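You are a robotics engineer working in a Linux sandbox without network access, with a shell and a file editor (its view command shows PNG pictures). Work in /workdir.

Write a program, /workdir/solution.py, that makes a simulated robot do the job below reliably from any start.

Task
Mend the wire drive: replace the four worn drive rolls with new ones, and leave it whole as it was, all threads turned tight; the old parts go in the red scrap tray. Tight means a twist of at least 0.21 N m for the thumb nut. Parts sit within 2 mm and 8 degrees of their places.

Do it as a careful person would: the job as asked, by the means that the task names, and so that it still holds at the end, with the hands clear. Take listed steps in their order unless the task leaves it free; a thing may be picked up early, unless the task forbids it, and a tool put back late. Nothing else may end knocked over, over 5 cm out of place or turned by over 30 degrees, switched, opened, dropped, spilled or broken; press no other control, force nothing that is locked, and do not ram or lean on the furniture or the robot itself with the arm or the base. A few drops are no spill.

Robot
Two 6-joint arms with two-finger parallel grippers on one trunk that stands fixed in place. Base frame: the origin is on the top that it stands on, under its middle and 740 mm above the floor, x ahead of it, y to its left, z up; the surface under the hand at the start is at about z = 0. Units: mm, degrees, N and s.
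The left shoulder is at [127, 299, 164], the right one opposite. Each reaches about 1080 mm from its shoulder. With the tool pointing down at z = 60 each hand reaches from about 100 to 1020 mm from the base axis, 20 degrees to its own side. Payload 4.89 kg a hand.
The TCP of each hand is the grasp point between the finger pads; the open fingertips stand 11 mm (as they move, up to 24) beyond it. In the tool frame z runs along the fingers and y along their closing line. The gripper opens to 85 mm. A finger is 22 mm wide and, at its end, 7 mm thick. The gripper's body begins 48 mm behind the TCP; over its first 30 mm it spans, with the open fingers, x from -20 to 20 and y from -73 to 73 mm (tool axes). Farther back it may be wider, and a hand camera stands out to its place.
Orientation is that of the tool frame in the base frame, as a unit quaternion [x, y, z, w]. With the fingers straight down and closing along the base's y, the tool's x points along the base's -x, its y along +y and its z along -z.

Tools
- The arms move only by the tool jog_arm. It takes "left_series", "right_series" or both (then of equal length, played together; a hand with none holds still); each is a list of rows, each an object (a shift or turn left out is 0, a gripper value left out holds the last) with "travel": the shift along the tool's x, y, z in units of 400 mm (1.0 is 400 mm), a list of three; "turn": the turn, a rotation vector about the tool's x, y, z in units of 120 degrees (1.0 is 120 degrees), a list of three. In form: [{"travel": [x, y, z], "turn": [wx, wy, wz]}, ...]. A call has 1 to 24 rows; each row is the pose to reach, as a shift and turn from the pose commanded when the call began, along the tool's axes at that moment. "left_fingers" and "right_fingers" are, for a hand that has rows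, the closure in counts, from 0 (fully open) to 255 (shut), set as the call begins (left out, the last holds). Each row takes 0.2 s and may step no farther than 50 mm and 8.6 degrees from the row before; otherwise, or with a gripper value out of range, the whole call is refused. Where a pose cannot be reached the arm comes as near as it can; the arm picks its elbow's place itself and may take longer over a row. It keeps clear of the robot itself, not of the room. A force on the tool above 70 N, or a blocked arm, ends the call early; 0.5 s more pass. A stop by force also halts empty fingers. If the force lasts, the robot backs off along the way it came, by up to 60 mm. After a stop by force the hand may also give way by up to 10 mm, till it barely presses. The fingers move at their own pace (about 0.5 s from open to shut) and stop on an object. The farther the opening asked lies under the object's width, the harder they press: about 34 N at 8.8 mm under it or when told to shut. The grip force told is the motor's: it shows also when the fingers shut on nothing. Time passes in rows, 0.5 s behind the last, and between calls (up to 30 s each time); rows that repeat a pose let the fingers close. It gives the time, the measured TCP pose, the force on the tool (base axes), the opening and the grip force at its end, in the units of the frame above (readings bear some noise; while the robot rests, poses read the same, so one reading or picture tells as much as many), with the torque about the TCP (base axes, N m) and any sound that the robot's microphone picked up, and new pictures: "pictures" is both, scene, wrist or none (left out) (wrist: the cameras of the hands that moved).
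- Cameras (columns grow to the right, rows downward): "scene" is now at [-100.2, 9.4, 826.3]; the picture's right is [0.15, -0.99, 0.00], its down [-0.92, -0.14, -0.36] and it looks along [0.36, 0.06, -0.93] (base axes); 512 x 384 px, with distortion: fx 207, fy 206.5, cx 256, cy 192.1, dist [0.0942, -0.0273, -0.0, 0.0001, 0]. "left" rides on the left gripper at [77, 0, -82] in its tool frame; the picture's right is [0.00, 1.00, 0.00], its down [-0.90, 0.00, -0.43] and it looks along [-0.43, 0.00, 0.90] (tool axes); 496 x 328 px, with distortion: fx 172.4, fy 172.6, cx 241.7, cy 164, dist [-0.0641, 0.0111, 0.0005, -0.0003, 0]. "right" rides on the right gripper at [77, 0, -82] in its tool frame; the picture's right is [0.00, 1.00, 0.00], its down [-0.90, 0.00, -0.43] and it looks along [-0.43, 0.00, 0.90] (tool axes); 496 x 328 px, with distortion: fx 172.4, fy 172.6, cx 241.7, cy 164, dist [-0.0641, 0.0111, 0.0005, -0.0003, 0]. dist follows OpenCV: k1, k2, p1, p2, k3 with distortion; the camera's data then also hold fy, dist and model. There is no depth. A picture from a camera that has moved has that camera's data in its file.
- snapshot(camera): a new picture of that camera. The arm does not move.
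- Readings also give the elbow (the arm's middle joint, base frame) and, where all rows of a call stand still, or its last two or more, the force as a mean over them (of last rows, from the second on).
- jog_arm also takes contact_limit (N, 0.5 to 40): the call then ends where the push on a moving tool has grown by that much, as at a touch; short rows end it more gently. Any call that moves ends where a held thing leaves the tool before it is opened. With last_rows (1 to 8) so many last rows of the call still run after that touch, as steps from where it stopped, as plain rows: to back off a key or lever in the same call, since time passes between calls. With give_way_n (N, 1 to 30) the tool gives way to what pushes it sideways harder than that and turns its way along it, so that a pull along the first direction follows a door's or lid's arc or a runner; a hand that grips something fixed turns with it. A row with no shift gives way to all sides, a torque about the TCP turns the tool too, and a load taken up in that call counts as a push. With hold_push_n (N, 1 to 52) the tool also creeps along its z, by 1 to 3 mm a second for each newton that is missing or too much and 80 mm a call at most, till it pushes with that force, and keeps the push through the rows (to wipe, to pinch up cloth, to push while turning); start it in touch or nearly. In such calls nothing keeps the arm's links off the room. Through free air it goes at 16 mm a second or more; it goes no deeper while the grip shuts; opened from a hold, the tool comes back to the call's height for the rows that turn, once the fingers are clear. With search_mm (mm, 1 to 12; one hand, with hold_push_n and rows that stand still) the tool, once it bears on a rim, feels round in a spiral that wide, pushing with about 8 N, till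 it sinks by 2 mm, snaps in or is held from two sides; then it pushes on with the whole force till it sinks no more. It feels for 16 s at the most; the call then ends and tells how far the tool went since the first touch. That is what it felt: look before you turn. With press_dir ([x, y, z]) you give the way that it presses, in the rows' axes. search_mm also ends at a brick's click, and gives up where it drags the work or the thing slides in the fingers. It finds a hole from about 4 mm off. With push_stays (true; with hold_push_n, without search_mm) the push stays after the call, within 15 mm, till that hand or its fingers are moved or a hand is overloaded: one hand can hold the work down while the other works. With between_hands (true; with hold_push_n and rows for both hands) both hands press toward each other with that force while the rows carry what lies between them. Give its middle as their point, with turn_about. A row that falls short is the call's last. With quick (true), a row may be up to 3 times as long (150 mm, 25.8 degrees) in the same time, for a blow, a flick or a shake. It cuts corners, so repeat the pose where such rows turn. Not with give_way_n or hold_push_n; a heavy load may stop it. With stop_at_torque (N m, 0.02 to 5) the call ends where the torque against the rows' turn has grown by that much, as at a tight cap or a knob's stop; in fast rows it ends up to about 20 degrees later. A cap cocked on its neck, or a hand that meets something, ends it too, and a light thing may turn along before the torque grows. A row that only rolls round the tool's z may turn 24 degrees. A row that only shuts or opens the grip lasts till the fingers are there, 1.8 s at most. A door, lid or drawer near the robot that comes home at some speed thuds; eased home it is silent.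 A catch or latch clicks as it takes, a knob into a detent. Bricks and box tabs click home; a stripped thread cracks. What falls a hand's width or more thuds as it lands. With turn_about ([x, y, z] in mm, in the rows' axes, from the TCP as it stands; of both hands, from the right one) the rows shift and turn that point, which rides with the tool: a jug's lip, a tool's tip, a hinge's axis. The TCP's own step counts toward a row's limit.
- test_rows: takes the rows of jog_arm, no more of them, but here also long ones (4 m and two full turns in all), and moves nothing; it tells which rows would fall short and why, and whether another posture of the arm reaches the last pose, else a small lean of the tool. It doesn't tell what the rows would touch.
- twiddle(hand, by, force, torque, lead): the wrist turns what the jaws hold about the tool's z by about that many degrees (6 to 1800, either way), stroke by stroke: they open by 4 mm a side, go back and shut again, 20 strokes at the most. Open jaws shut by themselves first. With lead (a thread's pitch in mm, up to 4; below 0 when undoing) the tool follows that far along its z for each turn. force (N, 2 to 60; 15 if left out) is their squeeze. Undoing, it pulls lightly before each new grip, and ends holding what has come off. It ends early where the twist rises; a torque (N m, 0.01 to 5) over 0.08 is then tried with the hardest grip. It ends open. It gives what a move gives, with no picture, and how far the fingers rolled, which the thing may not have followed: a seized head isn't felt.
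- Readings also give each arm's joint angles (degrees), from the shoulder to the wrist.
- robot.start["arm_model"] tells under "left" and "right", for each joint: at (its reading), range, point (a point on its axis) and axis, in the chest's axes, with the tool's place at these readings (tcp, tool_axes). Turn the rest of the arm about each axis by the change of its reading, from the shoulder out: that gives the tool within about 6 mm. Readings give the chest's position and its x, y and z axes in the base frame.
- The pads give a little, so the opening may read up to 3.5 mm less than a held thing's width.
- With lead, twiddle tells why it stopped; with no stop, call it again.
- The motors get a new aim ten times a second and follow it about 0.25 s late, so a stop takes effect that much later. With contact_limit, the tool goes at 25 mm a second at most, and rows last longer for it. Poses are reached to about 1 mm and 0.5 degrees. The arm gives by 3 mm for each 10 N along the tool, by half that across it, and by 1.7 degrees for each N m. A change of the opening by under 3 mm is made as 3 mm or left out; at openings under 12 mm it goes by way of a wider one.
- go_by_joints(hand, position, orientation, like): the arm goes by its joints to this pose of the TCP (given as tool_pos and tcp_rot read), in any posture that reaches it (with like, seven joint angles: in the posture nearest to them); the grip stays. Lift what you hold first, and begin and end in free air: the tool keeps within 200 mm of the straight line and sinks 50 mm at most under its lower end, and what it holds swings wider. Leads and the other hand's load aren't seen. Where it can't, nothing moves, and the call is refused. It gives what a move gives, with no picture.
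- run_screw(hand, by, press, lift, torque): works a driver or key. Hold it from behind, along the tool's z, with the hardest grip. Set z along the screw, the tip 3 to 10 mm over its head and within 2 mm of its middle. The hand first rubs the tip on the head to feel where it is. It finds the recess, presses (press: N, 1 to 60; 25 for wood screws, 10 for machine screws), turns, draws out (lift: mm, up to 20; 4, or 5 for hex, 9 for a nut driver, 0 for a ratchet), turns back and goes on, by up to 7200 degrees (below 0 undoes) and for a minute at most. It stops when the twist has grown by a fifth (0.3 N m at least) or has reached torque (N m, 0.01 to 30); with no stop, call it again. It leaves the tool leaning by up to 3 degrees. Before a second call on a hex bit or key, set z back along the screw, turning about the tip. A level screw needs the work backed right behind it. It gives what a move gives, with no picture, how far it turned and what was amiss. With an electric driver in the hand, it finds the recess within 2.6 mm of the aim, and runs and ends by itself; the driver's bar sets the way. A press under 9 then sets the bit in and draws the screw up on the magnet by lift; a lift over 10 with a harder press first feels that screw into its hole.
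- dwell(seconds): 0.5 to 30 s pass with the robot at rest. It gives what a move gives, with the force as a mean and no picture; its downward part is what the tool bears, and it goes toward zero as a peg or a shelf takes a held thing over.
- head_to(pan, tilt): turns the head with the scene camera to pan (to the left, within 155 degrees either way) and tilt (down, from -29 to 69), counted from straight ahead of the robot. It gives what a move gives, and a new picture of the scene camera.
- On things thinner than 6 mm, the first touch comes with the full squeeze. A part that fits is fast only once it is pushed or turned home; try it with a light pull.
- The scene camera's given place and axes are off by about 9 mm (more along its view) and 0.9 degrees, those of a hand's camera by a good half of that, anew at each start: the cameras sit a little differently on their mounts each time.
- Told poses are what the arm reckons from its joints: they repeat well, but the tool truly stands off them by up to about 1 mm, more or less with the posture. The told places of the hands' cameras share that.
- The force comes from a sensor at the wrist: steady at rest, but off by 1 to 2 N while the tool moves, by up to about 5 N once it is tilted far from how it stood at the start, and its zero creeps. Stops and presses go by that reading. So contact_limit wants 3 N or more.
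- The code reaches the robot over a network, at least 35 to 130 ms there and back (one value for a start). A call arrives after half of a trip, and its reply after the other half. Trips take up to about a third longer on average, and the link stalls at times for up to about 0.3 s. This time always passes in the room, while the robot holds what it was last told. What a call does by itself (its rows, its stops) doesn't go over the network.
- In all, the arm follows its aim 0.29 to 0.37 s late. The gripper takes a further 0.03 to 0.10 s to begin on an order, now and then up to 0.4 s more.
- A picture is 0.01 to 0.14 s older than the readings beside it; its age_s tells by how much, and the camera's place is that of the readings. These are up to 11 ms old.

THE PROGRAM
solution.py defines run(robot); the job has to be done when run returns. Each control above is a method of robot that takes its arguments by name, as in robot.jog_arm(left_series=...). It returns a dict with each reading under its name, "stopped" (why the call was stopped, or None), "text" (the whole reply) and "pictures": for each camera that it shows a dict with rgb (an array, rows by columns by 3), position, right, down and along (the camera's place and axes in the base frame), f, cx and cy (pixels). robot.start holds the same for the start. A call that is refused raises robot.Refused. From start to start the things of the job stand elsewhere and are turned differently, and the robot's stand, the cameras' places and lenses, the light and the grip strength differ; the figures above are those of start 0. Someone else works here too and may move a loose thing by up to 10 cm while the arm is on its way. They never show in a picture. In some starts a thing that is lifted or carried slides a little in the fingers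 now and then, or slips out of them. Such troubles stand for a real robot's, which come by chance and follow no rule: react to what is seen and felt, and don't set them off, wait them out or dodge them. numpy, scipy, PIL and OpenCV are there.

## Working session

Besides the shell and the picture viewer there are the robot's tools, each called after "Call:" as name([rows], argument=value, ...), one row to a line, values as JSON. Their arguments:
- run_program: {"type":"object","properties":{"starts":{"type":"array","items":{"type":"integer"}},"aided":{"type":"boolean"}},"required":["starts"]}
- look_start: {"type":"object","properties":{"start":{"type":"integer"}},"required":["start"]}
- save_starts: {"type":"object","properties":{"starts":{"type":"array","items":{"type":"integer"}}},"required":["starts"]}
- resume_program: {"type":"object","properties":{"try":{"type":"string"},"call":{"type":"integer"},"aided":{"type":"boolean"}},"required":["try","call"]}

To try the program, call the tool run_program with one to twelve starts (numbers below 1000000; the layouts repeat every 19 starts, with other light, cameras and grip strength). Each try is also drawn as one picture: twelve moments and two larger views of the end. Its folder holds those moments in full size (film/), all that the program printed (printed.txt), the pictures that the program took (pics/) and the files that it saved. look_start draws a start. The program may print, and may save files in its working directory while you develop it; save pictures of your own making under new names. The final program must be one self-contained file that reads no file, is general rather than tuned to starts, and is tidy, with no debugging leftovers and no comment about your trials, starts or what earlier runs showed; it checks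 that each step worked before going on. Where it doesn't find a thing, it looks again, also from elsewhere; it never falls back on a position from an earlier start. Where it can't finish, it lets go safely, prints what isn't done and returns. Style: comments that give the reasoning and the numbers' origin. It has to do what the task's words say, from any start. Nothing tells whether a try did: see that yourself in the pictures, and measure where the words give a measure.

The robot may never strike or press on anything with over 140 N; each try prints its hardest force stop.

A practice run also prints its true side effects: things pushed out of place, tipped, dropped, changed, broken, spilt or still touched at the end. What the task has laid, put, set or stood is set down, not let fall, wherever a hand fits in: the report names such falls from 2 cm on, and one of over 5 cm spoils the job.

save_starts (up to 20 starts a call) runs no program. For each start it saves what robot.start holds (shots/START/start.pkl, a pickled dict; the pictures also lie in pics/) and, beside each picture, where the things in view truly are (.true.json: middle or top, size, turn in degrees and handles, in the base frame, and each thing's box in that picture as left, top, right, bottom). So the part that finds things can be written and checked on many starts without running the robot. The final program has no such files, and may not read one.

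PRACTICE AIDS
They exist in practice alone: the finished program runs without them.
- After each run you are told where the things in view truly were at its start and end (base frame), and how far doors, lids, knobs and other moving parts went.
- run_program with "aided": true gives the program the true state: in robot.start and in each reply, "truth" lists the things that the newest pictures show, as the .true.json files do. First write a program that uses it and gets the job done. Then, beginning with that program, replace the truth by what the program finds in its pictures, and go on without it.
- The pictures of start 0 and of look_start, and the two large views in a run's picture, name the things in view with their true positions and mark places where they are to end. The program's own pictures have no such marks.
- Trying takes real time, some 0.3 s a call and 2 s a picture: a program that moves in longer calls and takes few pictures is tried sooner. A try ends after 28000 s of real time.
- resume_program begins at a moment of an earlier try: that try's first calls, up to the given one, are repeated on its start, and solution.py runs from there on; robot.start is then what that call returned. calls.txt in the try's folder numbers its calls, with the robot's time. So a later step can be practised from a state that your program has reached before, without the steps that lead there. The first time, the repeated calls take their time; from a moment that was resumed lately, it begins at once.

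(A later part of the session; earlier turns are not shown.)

Call:
run_program(starts=[0,6,13], aided=true)

```text
start 0: the program ran to its end; ended at 764 s after 226 calls; force stops 0; side effects: wd roll0 is still touched; picture: runs/012_start0/film.png
truly, at the start (base frame, mm): new drive roll middle [197.0, 342.0, 6.0], turned -4.0 degrees; new drive roll middle [107.0, 124.0, 6.0], turned -97.0 degrees; new drive roll middle [297.0, 377.0, 6.0], turned -66.0 degrees; new drive roll middle [141.0, 250.0, 6.0], turned -27.0 degrees; keeper plate middle [250.0, 120.0, 91.0], turned -90.0 degrees; thumb nut middle [250.0, 212.0, 104.0], turned -90.0 degrees; thumb nut middle [250.0, 28.0, 104.0], turned -90.0 degrees; worn drive roll middle [229.0, 158.0, 80.0], turned -90.0 degrees; worn drive roll middle [229.0, 82.0, 80.0], turned -90.0 degrees; worn drive roll middle [270.0, 158.0, 80.0], turned -90.0 degrees; worn drive roll middle [270.0, 82.0, 80.0], turned -90.0 degrees; red scrap tray top [183.0, -111.0, 4.0], turned -93.0 degrees; leaflet middle [516.0, 205.0, 133.0], turned -95.0 degrees; red scrap tray middle [183.0, -111.0, 15.0], turned -93.0 degrees
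truly, at the end (base frame, mm): new drive roll middle [90.0, 279.0, 32.0], turned 151.0 degrees; new drive roll middle [230.0, 82.0, 80.0], turned -150.0 degrees; new drive roll middle [297.0, 377.0, 6.0], turned -66.0 degrees; new drive roll middle [270.0, 82.0, 80.0], turned -26.0 degrees; keeper plate middle [490.0, -120.0, 4.0], turned 0.0 degrees; thumb nut middle [70.0, 199.0, 9.0], turned -91.0 degrees; thumb nut middle [330.0, -81.0, 9.0], turned -90.0 degrees; worn drive roll middle [212.0, -141.0, 10.0], turned -5.0 degrees; worn drive roll middle [148.0, -137.0, 10.0], turned -5.0 degrees; worn drive roll middle [216.0, -86.0, 10.0], turned -5.0 degrees; worn drive roll middle [152.0, -80.0, 10.0], turned -5.0 degrees; red scrap tray top [183.0, -111.0, 4.0], turned -93.0 degrees; red scrap tray middle [183.0, -111.0, 15.0], turned -93.0 degrees; leaflet middle [516.0, 205.0, 133.0], turned -95.0 degrees
Not finished: the right arm stopped: out of reach

start 6: the program ran to its end; ended at 952 s after 340 calls; force stops 0; side effects: none; picture: runs/012_start6/film.png
truly, at the start (base frame, mm): new drive roll middle [296.0, 447.0, 6.0], turned 170.0 degrees; new drive roll middle [490.0, 385.0, 6.0], turned -150.0 degrees; new drive roll middle [335.0, 303.0, 6.0], turned -90.0 degrees; new drive roll middle [129.0, 166.0, 6.0], turned -122.0 degrees; keeper plate middle [300.0, 120.0, 91.0], turned -90.0 degrees; thumb nut middle [300.0, 212.0, 104.0], turned -90.0 degrees; thumb nut middle [300.0, 28.0, 104.0], turned -90.0 degrees; worn drive roll middle [279.0, 158.0, 80.0], turned -90.0 degrees; worn drive roll middle [279.0, 82.0, 80.0], turned -90.0 degrees; worn drive roll middle [320.0, 158.0, 80.0], turned -90.0 degrees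; worn drive roll middle [320.0, 82.0, 80.0], turned -90.0 degrees; red scrap tray top [254.0, -97.0, 4.0], turned -78.0 degrees; leaflet middle [528.0, 110.0, 133.0], turned -87.0 degrees; red scrap tray middle [254.0, -97.0, 15.0], turned -78.0 degrees; stop pin middle [290.0, -274.0, 30.0], turned 90.0 degrees
truly, at the end (base frame, mm): new drive roll middle [321.0, 158.0, 80.0], turned 147.0 degrees; new drive roll middle [280.0, 158.0, 80.0], turned 152.0 degrees; new drive roll middle [320.0, 82.0, 80.0], turned -28.0 degrees; new drive roll middle [280.0, 82.0, 80.0], turned 150.0 degrees; keeper plate middle [103.0, -159.0, 4.0], turned 90.0 degrees; thumb nut middle [181.0, 241.0, 9.0], turned 91.0 degrees; thumb nut middle [180.0, 100.0, 9.0], turned 90.0 degrees; worn drive roll middle [215.0, -77.0, 10.0], turned -165.0 degrees; worn drive roll middle [280.0, -63.0, 10.0], turned 10.0 degrees; worn drive roll middle [227.0, -128.0, 10.0], turned -170.0 degrees; worn drive roll middle [291.0, -114.0, 10.0], turned -165.0 degrees; red scrap tray top [254.0, -97.0, 4.0], turned -78.0 degrees; leaflet middle [528.0, 110.0, 133.0], turned -87.0 degrees
Not finished: the right arm stopped: stopped in row 4 (right hand): the held thing left the tool; the commanded pose is now the measured one

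start 13: the program ran to its end; ended at 629 s after 161 calls; force stops 0; side effects: wd worn2 was dropped, not set down; picture: runs/012_start13/film.png
truly, at the start (base frame, mm): new drive roll middle [213.0, 310.0, 6.0], turned -86.0 degrees; new drive roll middle [122.0, 219.0, 6.0], turned -159.0 degrees; new drive roll middle [230.0, 413.0, 6.0], turned -149.0 degrees; new drive roll middle [104.0, 298.0, 6.0], turned 170.0 degrees; keeper plate middle [250.0, 120.0, 91.0], turned -90.0 degrees; thumb nut middle [250.0, 212.0, 104.0], turned -90.0 degrees; thumb nut middle [250.0, 28.0, 104.0], turned -90.0 degrees; worn drive roll middle [229.0, 158.0, 80.0], turned -90.0 degrees; worn drive roll middle [229.0, 82.0, 80.0], turned -90.0 degrees; worn drive roll middle [270.0, 158.0, 80.0], turned -90.0 degrees; worn drive roll middle [270.0, 82.0, 80.0], turned -90.0 degrees; red scrap tray top [284.0, -131.0, 4.0], turned -117.0 degrees; leaflet middle [561.0, 245.0, 133.0], turned -94.0 degrees
truly, at the end (base frame, mm): new drive roll middle [213.0, 310.0, 6.0], turned -86.0 degrees; new drive roll middle [122.0, 219.0, 6.0], turned -159.0 degrees; new drive roll middle [230.0, 413.0, 6.0], turned -149.0 degrees; new drive roll middle [104.0, 298.0, 6.0], turned 170.0 degrees; keeper plate middle [390.0, 380.0, 4.0], turned -90.0 degrees; thumb nut middle [310.0, 320.0, 9.0], turned -88.0 degrees; thumb nut middle [150.0, -60.0, 9.0], turned -90.0 degrees; worn drive roll middle [298.0, -168.0, 10.0], turned -25.0 degrees; worn drive roll middle [241.0, -141.0, 10.0], turned -21.0 degrees; worn drive roll middle [313.0, -47.0, 20.0], turned 3.0 degrees; worn drive roll middle [263.0, -90.0, 10.0], turned -25.0 degrees; red scrap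 tray top [284.0, -131.0, 4.0], turned -117.0 degrees; leaflet middle [561.0, 245.0, 133.0], turned -94.0 degrees
Not finished: the right arm stopped: stopped in row 6 (right hand): the held thing left the tool; the commanded pose is now the measured one
```

```bash
cd /workdir && ls && cat src/a_head.py src/b_see.py
```

```text
build.sh
dev
pics
runs
shots
solution.py
src
start0
summ.py
v
"""Mend the wire drive: nuts off, keeper plate off, worn rolls into the tray, new rolls on, plate and nuts back.

One arm works at a time while the other stands aside. Both hand cameras are first calibrated on the keeper plate,
which also places the drive. Every loose part is looked at just before it is gripped, and measured again in the
fingers before it is fitted. Units are mm, degrees, N and N m, in the robot's base frame.
"""
from collections import namedtuple
from itertools import product

import cv2
import numpy as np
from scipy import ndimage
from scipy.optimize import least_squares
from scipy.spatial.transform import Rotation

# The parts, measured in close pictures. width is what the fingers span, opening what they open to round it,
# and period the turn after which a part fits again (a hex bore, the plate's two ends; 0 where any turn will do).
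Kind = namedtuple("Kind", "name length width height opening period")
NEW = Kind("new roll", 40., 40., 12., 52., 60)
WORN = Kind("worn roll", 40., 40., 12., 52., 0)
NUT = Kind("thumb nut", 29.5, 29.5, 18., 46., 0)
PLATE = Kind("keeper plate", 216., 56., 8., 70., 180)
TRAY = Kind("scrap tray", 170., 130., 30., 0., 180)
# A part: the middle of its top face, and the bearing of its length or of a corner of its bore.
Part = namedtuple("Part", "kind top angle")
# A pose of the hand: see tool_axes.
Pose = namedtuple("Pose", "pos yaw tilt")
# A part in the fingers: its top in the tool's axes, its angle less the yaw, and the tilt that holds it level.
Held = namedtuple("Held", "kind offset turn tilt")

# The drive, from the plate's middle: along the plate, across it towards the robot, and up from the bench.
PLATE_TOP = 95.
NUT_SEATS = [np.array([along, 0, 113.]) for along in (-92, 92)]
ROLL_SEATS = [np.array([along, across, 86.]) for along in (-38, 38) for across in (20.5, -20.5)]
DRIVE_BOXES = [((-124, 124), (-115, 58), 4), ((-110, 110), (-60, 52), 60), ((-112, 32), (-108, -60), 52),
               ((-60, 60), (-43, 43), 95), ((-124, 124), (-28, 28), 113)]
PLATE_CORNERS = np.array([[1, -1], [1, 1], [-1, 1], [-1, -1]]) * [PLATE.length / 2, PLATE.width / 2]
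RING_RADII, NUT_HEAD, THREAD_PITCH, TRAY_FLOOR = (13.25, 16.25), 11., 1.25, 4.
LEAFLET_LENGTH, LEAFLET_SLOPE, LEAFLET_LEAN = 420., 298., 27.

# The arms, from robot.start["arm_model"]: link lengths, and the steps from the wrist to the TCP.
UPPER_ARM, FOREARM, SHOULDER_Z = 425., 392., 164.
WRIST_ASIDE, WRIST_AHEAD, WRIST_DROP = 134., 100., 242.
CAMERA_ASIDE, FINGER_HALF = 77., 11.
FINGERS_DOWN = np.diag([-1., 1., -1.])
UP = np.array([0., 0., 1.])
# With the TCP this far over a part's top, the pads cover most of its side and end short of what it lies on.
GRIP_HEIGHT = 13.

# Hue (middle, spread) and saturation (from, to), wide enough for the cameras' casts and for shadows.
COLOURS = {"orange": (20, 10, .72, 1), "red": (0, 12, .4, 1), "wood": (31, 11, .33, .72)}
WOOD = np.array([1.33, 1, .66])


class Trouble(Exception):
    """A step did not work out."""


class Slipped(Trouble):
    """The held part has left the fingers."""


def unit(angle):
    return np.array([np.cos(np.radians(angle)), np.sin(np.radians(angle))])


def level(angle):
    return np.append(unit(angle), 0.)


def bearing(vector):
    return np.degrees(np.arctan2(vector[1], vector[0]))


def apart(a, b):
    return np.hypot(a[0] - b[0], a[1] - b[1])


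def wrap(angle, period=360.):
    return (angle + period / 2) % period - period / 2


def turned(rotvec):
    return cv2.Rodrigues(np.radians(np.asarray(rotvec, float)))[0]


def tool_axes(yaw, tilt=0.):
    """Fingers down, camera looking towards yaw; tilt swings the fingers forward about their closing line."""
    return turned([0, 0, yaw]) @ turned([0, -tilt, 0]) @ FINGERS_DOWN


def raised(pose, by):
    return pose._replace(pos=pose.pos + by * UP)


def finger_reach(width):
    """How far the fingertips stand beyond the TCP: they swing on 57 mm links, 11 mm when open, 24 at most."""
    return np.sqrt(57. ** 2 - (width / 2 - 5.5) ** 2) - 32.8


def polygon(count, radius):
    return radius * unit(np.arange(count) * 360 / count).T


def circle(centre, radius, count=24):
    return centre + np.column_stack([polygon(count, radius), np.zeros(count)])


class View:
    """A picture and its camera. mount corrects the told camera pose: three shifts and three turns in its axes."""

    def __init__(self, picture, mount=np.zeros(6), hand=None):
        self.picture = picture
        self.rgb = np.array(picture["rgb"], np.float32)
        self.fingers = hand and (hand.pos, hand.axes, hand.width)
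        self.remount(mount)
        wood = self.mask("wood")
        if wood.mean() > .1:
            cast = np.median(self.rgb[wood], 0)
            self.rgb *= WOOD / cast * cast[1]

    def remount(self, mount):
        u, _, vt = np.linalg.svd(np.column_stack([self.picture[axis] for axis in ("right", "down", "along")]))
        self.eye = np.array(self.picture["position"]) + u @ vt @ mount[:3]
        self.axes = u @ vt @ turned(mount[3:])

    def pixels(self, points):
        """Columns and rows of points. Those far off the axis, where the lens model folds back, fall outside."""
        p = self.picture
        x, y, depth = np.moveaxis((points - self.eye) @ self.axes, -1, 0)
        x, y = x / np.maximum(depth, 1.), y / np.maximum(depth, 1.)
        k1, k2, p1, p2, k3 = p.get("dist", np.zeros(5))
        r2 = x * x + y * y
        gain = np.where(r2 < 3.5, 1 + r2 * (k1 + r2 * (k2 + r2 * k3)), 2.)
        return np.stack([(x * gain + 2 * p1 * x * y + p2 * (r2 + 2 * x * x)) * p["f"] + p["cx"],
                         (y * gain + 2 * p2 * x * y + p1 * (r2 + 2 * y * y)) * p.get("fy", p["f"]) + p["cy"]], -1) - .5

    def at_height(self, point, z):
        """The point at height z that is seen in the same place."""
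        return point + (self.eye - point) * (z - point[2]) / (self.eye[2] - point[2])

    def holds(self, point, held):
        """Whether the part in the fingers covers a point."""
        pos, axes, _ = self.fingers
        top = pos + axes @ held.offset
        return apart(self.at_height(point, top[2]), top) < held.kind.length / 2 + 10

    def sample(self, image, points):
        """The image's values at points; NaN outside the picture and behind the hand's own fingers."""
        uv = self.pixels(points)
        values = ndimage.map_coordinates(image.astype(np.float32), [uv[..., 1], uv[..., 0]], order=1, cval=np.nan)
        if self.fingers:
            pos, axes, width = self.fingers
            eye, rays = (self.eye - pos) @ axes, (points - self.eye) @ axes
            for face in (FINGER_HALF, -FINGER_HALF):
                share = (face - eye[0]) / np.minimum(rays[..., 0], -1e-6)
                y, z = eye[1] + share * rays[..., 1], eye[2] + share * rays[..., 2]
                values[(share < 1.05) & (z < finger_reach(width) + 3) & ((abs(y) > width / 2 - 1) | (z < -25))] = np.nan
        return values

    def mean(self, image, points):
        values = self.sample(image, points)
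        return np.nansum(values) / max(np.isfinite(values).sum(), 1)

    def plan(self, image, centre, half, step):
        """The image laid flat on the level plane through centre, and the point of each cell."""
        ticks = np.arange(-round(half / step), round(half / step) + 1) * step
        points = np.stack(np.meshgrid(ticks, ticks, [0.], indexing="ij"), -1)[:, :, 0] + centre
        return self.sample(image, points), points

    # The bench's wood has red, green and blue as 1.33 : 1 : 0.66; the colour cues are built round that.
    def orange(self):
        """High on the plate alone, and linear in the colours, so that blur doesn't shift its edges."""
        r, g, b = np.moveaxis(self.rgb, -1, 0)
        return np.minimum(r - 1.33 * g, 1.5 * (g - b))

    def crimson(self):
        """High on a new roll's red ring; zero on wood and on steel alike."""
        return self.rgb @ [1, -2, 1] / (self.rgb.mean(2) + 20)

    def dark(self):
        return -np.log(self.rgb[..., 0] + 20)

    def mask(self, colour):
        hue, saturation, value = np.moveaxis(cv2.cvtColor(cv2.GaussianBlur(self.rgb, (0, 0), .7), cv2.COLOR_RGB2HSV), -1, 0)
        middle, spread, least, most = COLOURS[colour]
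        return (abs(wrap(hue - middle)) < spread) & (saturation > least) & (saturation <= most) & (value > 35)


def cells(half, step):
    ticks = np.arange(-int(half / step), int(half / step) + 1) * step
    return np.meshgrid(ticks, ticks, indexing="ij")


def weigh(values, kernel):
    """The sum under a kernel at each place; cells that aren't seen count as zero."""
    return cv2.filter2D(np.nan_to_num(np.float32(values)), -1, np.float32(kernel), borderType=cv2.BORDER_CONSTANT)


def mean_under(values, kernel):
    """The mean of the seen cells under a kernel at each place; NaN where less than a third of it is seen."""
    seen = weigh(np.isfinite(values), kernel)
    return weigh(values, kernel) / np.where(seen > kernel.sum() / 3, seen, np.nan)


def find_rectangle(view, kind, centre, half):
    """The plate or the tray with its top at the height of centre, or None. Its colour has to fill a band inside the
    outline and to end there. That scores 0.5 to 0.9; printed plates and the red blocks next door stay under 0.35."""
    step = 3.
    values, points = view.plan(view.mask("orange" if kind is PLATE else "red"), centre, half, step)
    x, y = cells(np.hypot(kind.length, kind.width) / 2 + 15, step)
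    best, found = .4 if kind is PLATE else .55, None
    for angle in np.arange(0, 180, 5.):
        c, s = unit(angle)
        outside = np.maximum(abs(x * c + y * s) - kind.length / 2, abs(y * c - x * s) - kind.width / 2)
        inner, outer = abs(outside + 9) < 9, abs(outside - 6) < 6
        score = weigh(values - .5, inner / inner.sum() - outer / outer.sum())
        if score.max() > best:
            best, found = score.max(), Part(kind, points.reshape(-1, 3)[score.argmax()], angle)
    return found


def find_rounds(view, cue, band, surround, centre, half, step):
    """Places where cue is higher in a band of radii than in the surround, on nearly all sides; best first."""
    values, points = view.plan(cue, centre, half, step)
    x, y = cells(surround[1], step)
    radius, sector = np.hypot(x, y), bearing([x, y]) // 60 % 6
    inner, outer = ((radius >= low) & (radius <= high) for low, high in (band, surround))
    contrast = np.nan_to_num([mean_under(values, inner & (sector == k)) - mean_under(values, outer & (sector == k))
                              for k in range(6)])
    mean, weak = contrast.mean(0), np.sort(contrast, 0)[:2].mean(0)
    peaks = (mean == ndimage.maximum_filter(mean, int(30 / step))) & (weak > .01)
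    return sorted(zip(points[peaks], weak[peaks]), key=lambda found: -found[1])


def prism(view, corners, top, axes, height):
    """Points along each side of a prism's silhouette: its lower edge where the camera sees that side."""
    sides = np.roll(corners, -1, 0) - corners
    outward = sides[:, ::-1] * [1, -1]
    facing = ((((view.eye - top) @ axes)[:2] - corners) * outward).sum(1) > 0
    flat = corners[:, None] + sides[:, None] * np.linspace(.06, .94, 160 // len(corners))[:, None]
    return flat @ axes[:, :2].T + top - height * facing[:, None, None] * axes[:, 2]


def find_edges(view, cue, outline, reach, floor):
    """Where cue drops most steeply within reach pixels of an outline: which points, their pixels, their normals."""
    uv = view.pixels(outline)
    normals = np.gradient(uv, axis=1)[..., ::-1] * [-1, 1]
    normals /= np.linalg.norm(normals, axis=-1, keepdims=True) + 1e-9
    shifts = np.arange(-reach - 2, reach + 2.1, .25)
    probes = uv[:, :, None] + normals[:, :, None] * shifts[:, None]
    profile = ndimage.map_coordinates(cue, [probes[..., 1], probes[..., 0]], order=1, cval=np.nan)
    drop = np.nan_to_num(-4 * ndimage.gaussian_filter1d(profile, 3, order=1, truncate=2.5))
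    at = drop[..., 8:-8].argmax(-1) + 8
    before, peak, after = (np.take_along_axis(drop, at[..., None] + k, -1)[..., 0] for k in (-1, 0, 1))
    shift = shifts[at] + .125 * (before - after) / np.minimum(before - 2 * peak + after, -1e-6)
    good = (np.minimum(before, after) > floor) & (peak >= np.maximum(before, after))
    good &= np.isfinite(view.sample(cue, outline))
    return good, (uv + normals * shift[..., None])[good], normals[good]


def fit_outline(views, cue, outline, guess, spread, reaches, floor):
    """Adjust the numbers in guess, each good to about spread, till outline(view, numbers) lies on the edges of cue.

    Gives the numbers and the share of the outline that has an edge on it. One more unknown takes up that blur
    and sharpening move all edges outwards or inwards alike."""
    cues = [cue(view) for view in views]
    start, spread = np.append(guess, 0.), np.append(spread, .1)
    numbers = start

    def misses(x):
        return np.concatenate([((view.pixels(outline(view, x[:-1]))[good] - uv) * normals).sum(1) + x[-1]
                               for view, (good, uv, normals) in zip(views, edges)])

    def cost(x, scale):
        # Misses of much more than scale are other things' edges and count little.
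        miss = misses(x) / scale
        return np.append(np.sign(miss) * np.sqrt(np.log1p(miss ** 2)), (x - start) / spread)

    for reach in reaches:
        edges = [find_edges(view, image, outline(view, numbers[:-1]), reach, floor) for view, image in zip(views, cues)]
        numbers = least_squares(cost, numbers, args=(reach / 10,), x_scale=spread, ftol=1e-5, max_nfev=40).x
    return numbers[:-1], (abs(misses(numbers)) < .7).sum() / sum(good.size for good, _, _ in edges)


def calibrate(views, drive):
    """The camera's mount and the plate's pose, from views of the keeper plate in its place."""
    plates = [(view, find_rectangle(view, PLATE, drive.top, 180)) for view in views]
    rays = [(view, plate.top - view.eye) for view, plate in plates if plate]
    if len(rays) < 3:
        raise Trouble("the keeper plate isn't seen from close by")

    def rough(x):
        # The plate's ends may lie outside a picture, so the miss along its length counts little.
        eyes = [(view.eye + view.axes @ x[:3], ray) for view, ray in rays]
        hits = np.array([eye + ray * (PLATE_TOP - eye[2]) / ray[2] for eye, ray in eyes])
        weights = np.column_stack([.15 * unit(drive.angle), unit(drive.angle + 90)])
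        return np.append((hits[:, :2] - x[3:]) @ weights, .2 * x[:3])

    def outline(view, x):
        view.remount(x[:6])
        return prism(view, PLATE_CORNERS, np.append(x[6:8], PLATE_TOP), turned([0, 0, x[8]]), PLATE.height)

    guess = least_squares(rough, [0, 0, 0, *drive.top[:2]]).x
    fit, share = fit_outline(views, View.orange, outline, [*guess[:3], 0, 0, 0, *guess[3:], drive.angle],
                             [4, 4, 8, .6, .6, .6, 4, 4, 4], (12, 6, 3, 3), 6)
    dbg("calibrate", fit, round(share, 2), len(rays))  #D
    if share < .45:
        raise Trouble("the hand camera could not be calibrated")
    return fit[:6], Part(PLATE, np.append(fit[6:8], PLATE_TOP), fit[8])


def find_parts(view, centre, half):
    """The rolls and nuts that lie on the bench or in the tray."""
    crimson, dark = view.crimson(), view.dark()
    wood, red = view.mask("wood"), view.mask("red")
    centre = np.array([*centre[:2], NEW.height])
    parts = []

    def tint(top, radius):
        """Red over green and green over blue, as shares: near 0 on steel and black plastic, 0.3 each on wood."""
        r, g, b = (view.mean(view.rgb[..., k], circle(top, radius)) for k in range(3))
        return (r - g) / (g + 20), (g - b) / (g + 20)

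    for top, contrast in find_rounds(view, crimson, (12, 17), (20, 27), centre, half, 2.):
        inward = view.mean(crimson, circle(top, 14.5)) - view.mean(crimson, circle(top, 6))
        if min(contrast, inward) > .07 and view.mean(wood, circle(top, 32)) > .45 and -.15 < tint(top, 16)[1] < .26:
            parts.append(Part(NEW, top, hex_angle(view, top, -1)[0]))
    for top, contrast in find_rounds(view, dark, (8, 14), (25, 31), centre, half, 2.):
        if contrast < .15 or any(apart(top, part.top) < 25 for part in parts):
            continue
        if view.mean(wood | red, circle(top, 32)) < .6 or view.mean(wood | red, circle(top, 11)) > .45:
            continue
        rusty, yellow = tint(top, 11)
        if contrast > .25 and abs(rusty) < .22 and abs(yellow) < .2:
            parts.append(Part(NUT, top, 0.))
        elif .25 < rusty < .75 and 0 < yellow < .22:
            parts.append(Part(WORN, top, 0.))
    return parts


def hex_angle(view, top, sign):
    """The bearing of a corner of a bright (sign 1) or dark (-1) hexagon 17 mm across, and how clearly it shows:
    the phase and the height of the sixth harmonic of the brightness round its edge."""
    rim = np.mean([view.sample(view.rgb[..., 2], circle(top, r, 120)) for r in np.arange(7.5, 10.6, .5)], 0)
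    harmonic = sign * 2 * np.mean(np.nan_to_num(rim) * np.exp(6j * np.radians(np.arange(120) * 3)))
    return np.degrees(np.angle(harmonic)) / 6, abs(harmonic)


def measure(view, part, yaw=0., tilt=0., loose=False):
    """Fit a part's outline to a close view. Gives the part and its tilt, or None where it isn't there.

    Only a loose part, one that may have slid between fingers at that yaw, is free in its height and tilt."""
    kind = part.kind

    def outline(view, x):
        axes = turned(-x[4] * level(yaw + 90)) @ turned([0, 0, x[3]])
        if kind is PLATE:
            return prism(view, PLATE_CORNERS, x[:3], axes, PLATE.height)
        if kind is NEW:
            inner, outer = (prism(view, polygon(24, radius), x[:3], axes, 0.) for radius in RING_RADII)
            return np.concatenate([outer, inner[:, ::-1]])
        return prism(view, polygon(24, kind.width / 2), x[:3], axes, min(kind.height, NUT_HEAD))

    # The least drop of the cue from one pixel to the next that counts as an edge: some times its grain.
    cue, floor = {PLATE: (View.orange, 4), NEW: (View.crimson, .03)}.get(kind, (View.dark, .04))
    free = 1. if loose and kind in (NEW, PLATE) else 1e-4
    spread = [4, 4, 4 * free, 3 if kind is PLATE else 1e-4, 5 * free]
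    fit, share = fit_outline([view], cue, outline, [*part.top, part.angle, tilt], spread,
                             (12, 6, 3, 2) if kind is PLATE else (6, 4, 2, 2), floor)
    dbg("  measure", kind.name, fit, round(share, 2))  #D
    if share < .4:
        return None
    return Part(kind, fit[:3], hex_angle(view, fit[:3], -1)[0] if kind is NEW else fit[3]), fit[4]


def find_leaflet(view, drive):
    """The middle of the leaflet's lower edge, and the way it faces: no wood on the sheet, wood before and beside it."""
    wood = view.mask("wood")
    slope = unit(90 - LEAFLET_LEAN)
    best, score = np.array([drive.top[0] + 230, drive.top[1], 0.]), None
    for margin, steps, counts in ((15, (12, 14, 5), (11, 20, 5)), (6, (3, 3, 1), (5, 6, 4))):
        end = LEAFLET_LENGTH / 2
        along, rise = np.linspace(margin - end, end - margin, 20), np.linspace(15, 120, 5)
        inside = [(margin * slope[0], y, margin * slope[1]) for y in along]
        outside = [(-margin, y, 0) for y in along]
        for points, y in ((inside, end - margin), (outside, end + margin)):
            points += [(s * slope[0], side * y, s * slope[1]) for s in rise for side in (-1, 1)]
        poses = best + steps * np.array(list(product(*(range(-n, n + 1) for n in counts))))
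        x, y, z = np.array(inside + outside).T
        c, s = unit(poses[:, 2:])
        seen = view.sample(wood, np.stack([poses[:, :1] + c * x - s * y, poses[:, 1:2] + s * x + c * y, z + 0 * c], -1))
        score = np.nan_to_num(seen) @ np.repeat([-1, 1], len(inside)) / len(inside)
        best = poses[score > score.max() - .02].mean(0)
    dbg("leaflet", best, score.max())  #D
    return best if score.max() > .3 else None
```

```bash
cd /workdir && cat src/c_hand.py src/d_room.py
```

```text
class Hand:
    """One arm. It keeps the pose last aimed at, and the commanded pose (origin) that rows count from."""

    def __init__(self, robot, side):
        self.robot, self.side = robot, side
        self.sign = 1 if side == "left" else -1
        self.base = np.array(robot.start["arm_model"][side]["point"][0][:2])
        self.mount = np.zeros(6)
        self.drive = None
        self.read(robot.start)
        self.sync()

    def read(self, reply):
        self.reply = reply
        self.pos = np.array(reply[self.side + "_tool_pos"])
        self.axes = Rotation.from_quat(reply[self.side + "_tcp_rot"]).as_matrix()
        self.width = reply[self.side + "_grip_width"]
        self.twist = reply[self.side + "_ft_torque"][2]
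        joints = reply[self.side + "_joint angles"]
        # The wrist turns almost a full circle, so the joints decide on which lap the yaw is.
        lap = self.sign * (joints[6] - joints[0])
        self.yaw = lap + wrap(bearing(self.axes[:, 1]) - 90 - lap)
        self.tilt = np.degrees(np.arctan2(-self.axes[2, 0], -self.axes[2, 2]))

    def sync(self):
        self.aim = Pose(self.pos, self.yaw, self.tilt if abs(self.tilt) > 1.5 else 0.)
        self.origin, self.origin_axes, self.readings = self.pos, self.axes, 1

    def rows(self, poses):
        back = self.origin_axes.T
        return [{"travel": (back @ (pos - self.origin) / 400).tolist(),
                 "turn": (Rotation.from_matrix(back @ tool_axes(yaw, tilt)).as_rotvec(degrees=True) / 120).tolist()}
                for pos, yaw, tilt in poses]

    def play(self, poses, width=None, **options):
        """Run through poses. True if the stop asked for in the options ended it."""
        for first in range(0, len(poses), 24):
            some = poses[first:first + 24]
            options[self.side + "_series"] = self.rows(some)
            if width is not None:
                options[self.side + "_fingers"] = int(round(255 - 3 * width))
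            self.read(self.robot.jog_arm(**options))
            why = self.reply["stopped"]
            if why or "out of reach" in self.reply["text"]:
                self.sync()
                if why and "asked" in why:
                    return True
                dbg("STOP", self.pos, self.reply["text"][-900:].replace("\n", " | "))  #D
                raise Trouble(f"the {self.side} arm stopped: {why or 'out of reach'}")
            self.aim = some[-1]
            self.origin, self.origin_axes = self.aim.pos, tool_axes(*self.aim[1:])
        return False

    def trim(self):
        """After a stop the commanded pose is known only as well as one reading. Each free move adds another."""
        self.readings += 1
        off = Rotation.from_matrix(self.axes @ self.origin_axes.T).as_rotvec(degrees=True)
        self.origin = self.origin + (self.pos - self.origin) / self.readings
        self.origin_axes = turned(off / self.readings) @ self.origin_axes

    def move(self, goal, step=45., **options):
        return self.play(line(self.aim, goal, step) + [goal], **options)

    def fingers(self, width):
        self.play([self.aim], width)

    def reaches(self, poses):
        return "fall short" not in self.robot.test_rows(**{self.side + "_series": self.rows(poses)})["text"]

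    def twiddle(self, **options):
        self.read(self.robot.twiddle(hand=self.side, **options))
        self.sync()
        dbg("  twiddle", self.pos, self.width, self.reply["stopped"], self.reply["text"][-150:].replace("\n", " | "))  #D
        return self.reply["stopped"] or ""

    def view(self):
        reply = self.robot.snapshot(camera=self.side)
        log(self, reply)  #D
        return View(reply["pictures"][self.side], self.mount, self)

    def posture(self, pose):
        """Heading of the arm's plane, and the leans of upper arm and forearm from upright."""
        pos = under_wrist(pose)
        away = pos[:2] - self.base
        ahead = np.sqrt(max(away @ away - WRIST_ASIDE ** 2, 0.))
        heading = bearing(away) + self.sign * bearing([ahead, WRIST_ASIDE])
        wrist = np.array([pos[2] + WRIST_DROP - SHOULDER_Z, ahead - WRIST_AHEAD])
        span = np.linalg.norm(wrist)
        cosine = (UPPER_ARM ** 2 + span ** 2 - FOREARM ** 2) / (2 * UPPER_ARM * span)
        upper = bearing(wrist) - np.degrees(np.arccos(np.clip(cosine, -1, 1)))
        return np.array([heading, upper, bearing(wrist - UPPER_ARM * unit(upper)) % 360])

    def joints(self, posture):
        """Where elbow, wrist and TCP are in a posture."""
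        heading, upper, fore = posture
        elbow = UPPER_ARM * unit(upper)
        wrist = elbow + FOREARM * unit(fore)
        points = np.array([[*(self.base + ahead * unit(heading)), SHOULDER_Z + up]
                           for up, ahead in (elbow, wrist, wrist + [-WRIST_DROP, WRIST_AHEAD])])
        points[2, :2] += WRIST_ASIDE * unit(heading - 90 * self.sign)
        return points

    def lapped(self, pose):
        """The same pose with its yaw on the lap that the wrist can take."""
        heading = self.posture(pose)[0]
        return pose._replace(yaw=heading + wrap(pose.yaw - heading))

    def in_range(self, pose, wrist=160.):
        """Neither folded onto its own base, nor stretched straight, nor near the end of the wrist's turn."""
        heading, upper, fore = self.posture(pose)
        pos = under_wrist(pose)
        nearest = np.interp(pos[2], [20, 70], [262, 222])
        return apart(pos, self.base) > nearest and fore - upper > 28 and abs(pose.yaw - heading) < wrist

    def body(self, pose, width, held):
        """Balls (x, y, z, radius) that cover the fingers, hand, camera, arm and what is held."""
        half, tip = width / 2, finger_reach(width)
        finger = [(7.5, half + 3.5, tip - 3, 4), (7, half + 4, tip - 13, 5), (5, half + 7, tip - 27, 7),
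                  (6, half + 9, tip - 40, 10), (8, half + 20, tip - 53, 12), (6, 38 + half / 2, -70, 14),
                  (6, 38 + half / 2, -90, 14), (0, 20, -66, 20)]
        balls = [(sx * x, sy * y, z, r) for x, y, z, r in finger for sx in (-1, 0, 1) for sy in (-1, 1)]
        balls += [(0, 0, -z, 39) for z in (110, 140, 170, 205, 242, 270)]
        balls += [(CAMERA_ASIDE, 0, -100, 22), (50, 0, -112, 12), (-42, -12, -102, 20), (-42, 12, -102, 20)]
        if held:
            kind = held.kind
            rim = np.linspace(*PLATE_CORNERS[[[0, 1], [3, 2]]], 12).reshape(-1, 2) if kind is PLATE else polygon(12, kind.width / 2)
            balls += [(*(held.offset + [x, y, -kind.height] @ tool_axes(0, held.tilt)), 0) for x, y in rim]
        balls = np.array(balls, float)
        balls[:, :3] = pose.pos + balls[:, :3] @ tool_axes(*pose[1:]).T
        posture = self.posture(pose)
        elbow, wrist, _ = self.joints(posture)
        aside = WRIST_ASIDE * level(posture[0] - 90 * self.sign)
        links = [(elbow, wrist, 45, 10), (wrist, wrist + aside, 52, 4), (elbow, elbow + aside, 62, 3)]
        return np.vstack([balls] + [np.linspace([*a, r], [*b, r], count) for a, b, r, count in links])

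    def swing(self, posture, yaw):
        """Go to a posture evenly in the joints, so that the elbow never leans out farther than at either end."""
        start = self.posture(self.aim)
        # Five degrees a row keep the hand under the 50 mm that a row may step.
        count = int(max(np.linalg.norm(posture - start) / 5., abs(yaw - self.aim.yaw) / 7)) + 1
        stops = [self.aim] + [Pose(self.joints(start + (posture - start) * t)[2], self.aim.yaw + (yaw - self.aim.yaw) * t, 0.)
                              for t in np.linspace(0, 1, count + 1)[1:]]
        self.play([pose for a, b in zip(stops, stops[1:]) for pose in line(a, b, 49.)])

    def ready(self):
        self.swing(np.array([-30. * self.sign, -8., 80.]), 0.)

    def park(self):
        """Stand upright over the base, then turn the shoulder to the back, clear of the other arm and the wall."""
        for heading in (self.posture(self.aim)[0], -90. * self.sign):
            self.swing(np.array([heading, -4., 16.]), heading)

    def unpark(self):
        self.swing(np.array([-30. * self.sign, -4., 16.]), -30. * self.sign)
        self.ready()


def under_wrist(pose):
    """Where the TCP would be if the hand hung straight down from the same wrist."""
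    return pose.pos - WRIST_DROP * (tool_axes(*pose[1:])[:, 2] + UP)


def line(start, goal, step=45.):
    """Poses from start to goal within the 50 mm and 8.6 degrees that a row may step."""
    turn = np.hypot(goal.yaw - start.yaw, goal.tilt - start.tilt)
    count = int(max(np.linalg.norm(goal.pos - start.pos) / step, turn / 7)) + 1
    return [Pose(*(a + (b - a) * t for a, b in zip(start, goal))) for t in np.linspace(0, 1, count + 1)[1:]]


Box = namedtuple("Box", "middle axes half rounding")


def block(xs, ys, top, origin=(0, 0), angle=0., rounding=0.):
    """A box standing on the bench, with its spans given in a frame that is shifted and turned."""
    low, high = np.array([xs, ys, (-20, top)], float).T
    axes = turned([0, 0, angle])
    return Box(axes @ (low + high) / 2 + [*origin[:2], 0], axes, (high - low) / 2, rounding)


def blocks_of(part):
    x, y = part.kind.length / 2, part.kind.width / 2
    if part.kind is TRAY:
        walls = [((-x, 8 - x), (-y, y)), ((x - 8, x), (-y, y)), ((-x, x), (-y, 8 - y)), ((-x, x), (y - 8, y))]
        return [block(xs, ys, part.top[2], part.top, part.angle) for xs, ys in walls]
    return [block((-x, x), (-y, y), part.top[2], part.top, part.angle, 0 if part.kind is PLATE else x)]


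def gap(balls, boxes):
    """The least distance between any ball and any box; below zero where they overlap."""
    middle, axes, half, rounding = (np.array(column)[:, None] for column in zip(*boxes))
    out = abs((balls[:, :3] - middle) @ axes[:, 0]) - half
    flat = out[..., :2] + rounding[..., None]
    side = np.linalg.norm(np.maximum(flat, 0), axis=-1) + np.minimum(flat.max(-1), 0) - rounding
    far = np.hypot(np.maximum(side, 0), np.maximum(out[..., 2], 0)) + np.minimum(np.maximum(side, out[..., 2]), 0)
    return (far - balls[:, 3]).min()


def placed(part, local):
    """A point given along and across a part, and up from the bench."""
    return turned([0, 0, part.angle]) @ local + [*part.top[:2], 0]


def within(part, point, margin=0.):
    along, across, _ = abs((point - part.top) @ turned([0, 0, part.angle]))
    return along < part.kind.length / 2 + margin and across < part.kind.width / 2 + margin


class Room:
    """What stands on the bench: fixed things as boxes, and the loose parts where they were last seen."""

    def __init__(self, hands):
        self.parts = []
        self.overviews = []
        # The scene camera's post, with its foot and beam; each arm's base with its upper arm parked behind it.
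        self.fixed = {"post": [block((-50, 50), (-50, 50), 60, rounding=50), block((-60, 75), (-22, 22), 106),
                               block((-120, 40), (-20, 20), 900)]}
        for hand in hands:
            self.fixed[hand.side] = [block((-76, 76), (-76, 76), 30, hand.base, rounding=76),
                                     block((-200, 68), (-68, 68), 900, hand.base, rounding=68)]

    def place_drive(self, drive):
        self.fixed["drive"] = [block(*spans, drive.top, drive.angle) for spans in DRIVE_BOXES]

    def place_furniture(self, scene, drive):
        """The walls stand where the wood ends. They and the leaflet get 12 mm for the scene camera's error."""
        wood, points = scene.plan(scene.mask("wood"), np.array([*drive.top[:2], 0]), 900, 5.)
        wood = points[ndimage.binary_opening(wood > .5, iterations=4) & (points[..., 0] > 0)]
        far, left = wood[abs(wood[:, 1] - drive.top[1]) < 500, 0].max(), wood[wood[:, 0] < 450, 1].max()
        dbg("walls", far - drive.top[0], left - drive.top[1])  #D
        self.fixed["walls"] = [block((far - 12, 3000), (-3000, 3000), 2000), block((-3000, 3000), (left - 12, 3000), 2000)]
        leaflet = find_leaflet(scene, drive)
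        if leaflet is not None:
            # A slab with the sheet as its face, thick enough to take in the strut behind it.
            axes = turned([0, 0, leaflet[2]]) @ turned([0, LEAFLET_LEAN, 0])
            half = np.array([90, LEAFLET_LENGTH / 2, LEAFLET_SLOPE / 2])
            self.fixed["leaflet"] = [Box(axes @ (half * [1, 0, 1]) + [*leaflet[:2], 0], axes, half + 12, 0)]

    def boxes(self, hand, without=None):
        """All that a hand has to keep clear of."""
        return ([box for name, boxes in self.fixed.items() if name != hand.side for box in boxes]
                + [box for part in self.parts if part is not without for box in blocks_of(part)])

    def all(self, kind):
        return [part for part in self.parts if part.kind is kind]

    def forget(self, part):
        self.parts = [other for other in self.parts if other is not part]

    def add(self, part):
        """There is one plate and one tray, and no two round parts share a place."""
        single = part.kind in (PLATE, TRAY)
        self.parts = [part] + [other for other in self.parts if not (
            other.kind is part.kind if single else other.kind not in (PLATE, TRAY) and apart(other.top, part.top) < 24)]

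    def in_tray(self, point):
        return any(within(tray, point) for tray in self.all(TRAY))

    def note(self, view, centre, half, held):
        """Take in what a view shows. A part is given up only where bare wood or bare tray shows in its place."""
        wood, red = view.mask("wood"), view.mask("red")
        self.parts = [part for part in self.parts
                      if view.mean(wood if part.kind is TRAY else wood | red, circle(part.top, 11)) < .85]
        found = [find_rectangle(view, kind, [*centre[:2], kind.height], half + 60) for kind in (TRAY, PLATE)]
        fixed = [box for boxes in self.fixed.values() for box in boxes]
        for part in filter(None, found + find_parts(view, centre, half)):
            # What shows through the drive or the leaflet sits on the one or is printed on the other.
            sight = np.linspace([*part.top, 0], [*view.eye, 0], 60)
            if gap(sight, fixed) < -4 or (held and held.kind is part.kind and view.holds(part.top, held)):
                continue
            if part.kind is not TRAY:
                floor = TRAY_FLOOR if self.in_tray(part.top) else 0.
                top = view.at_height(part.top, part.top[2] + floor)
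                part = part._replace(top=np.array([*top[:2], floor + part.kind.height]))
            self.add(part)
```

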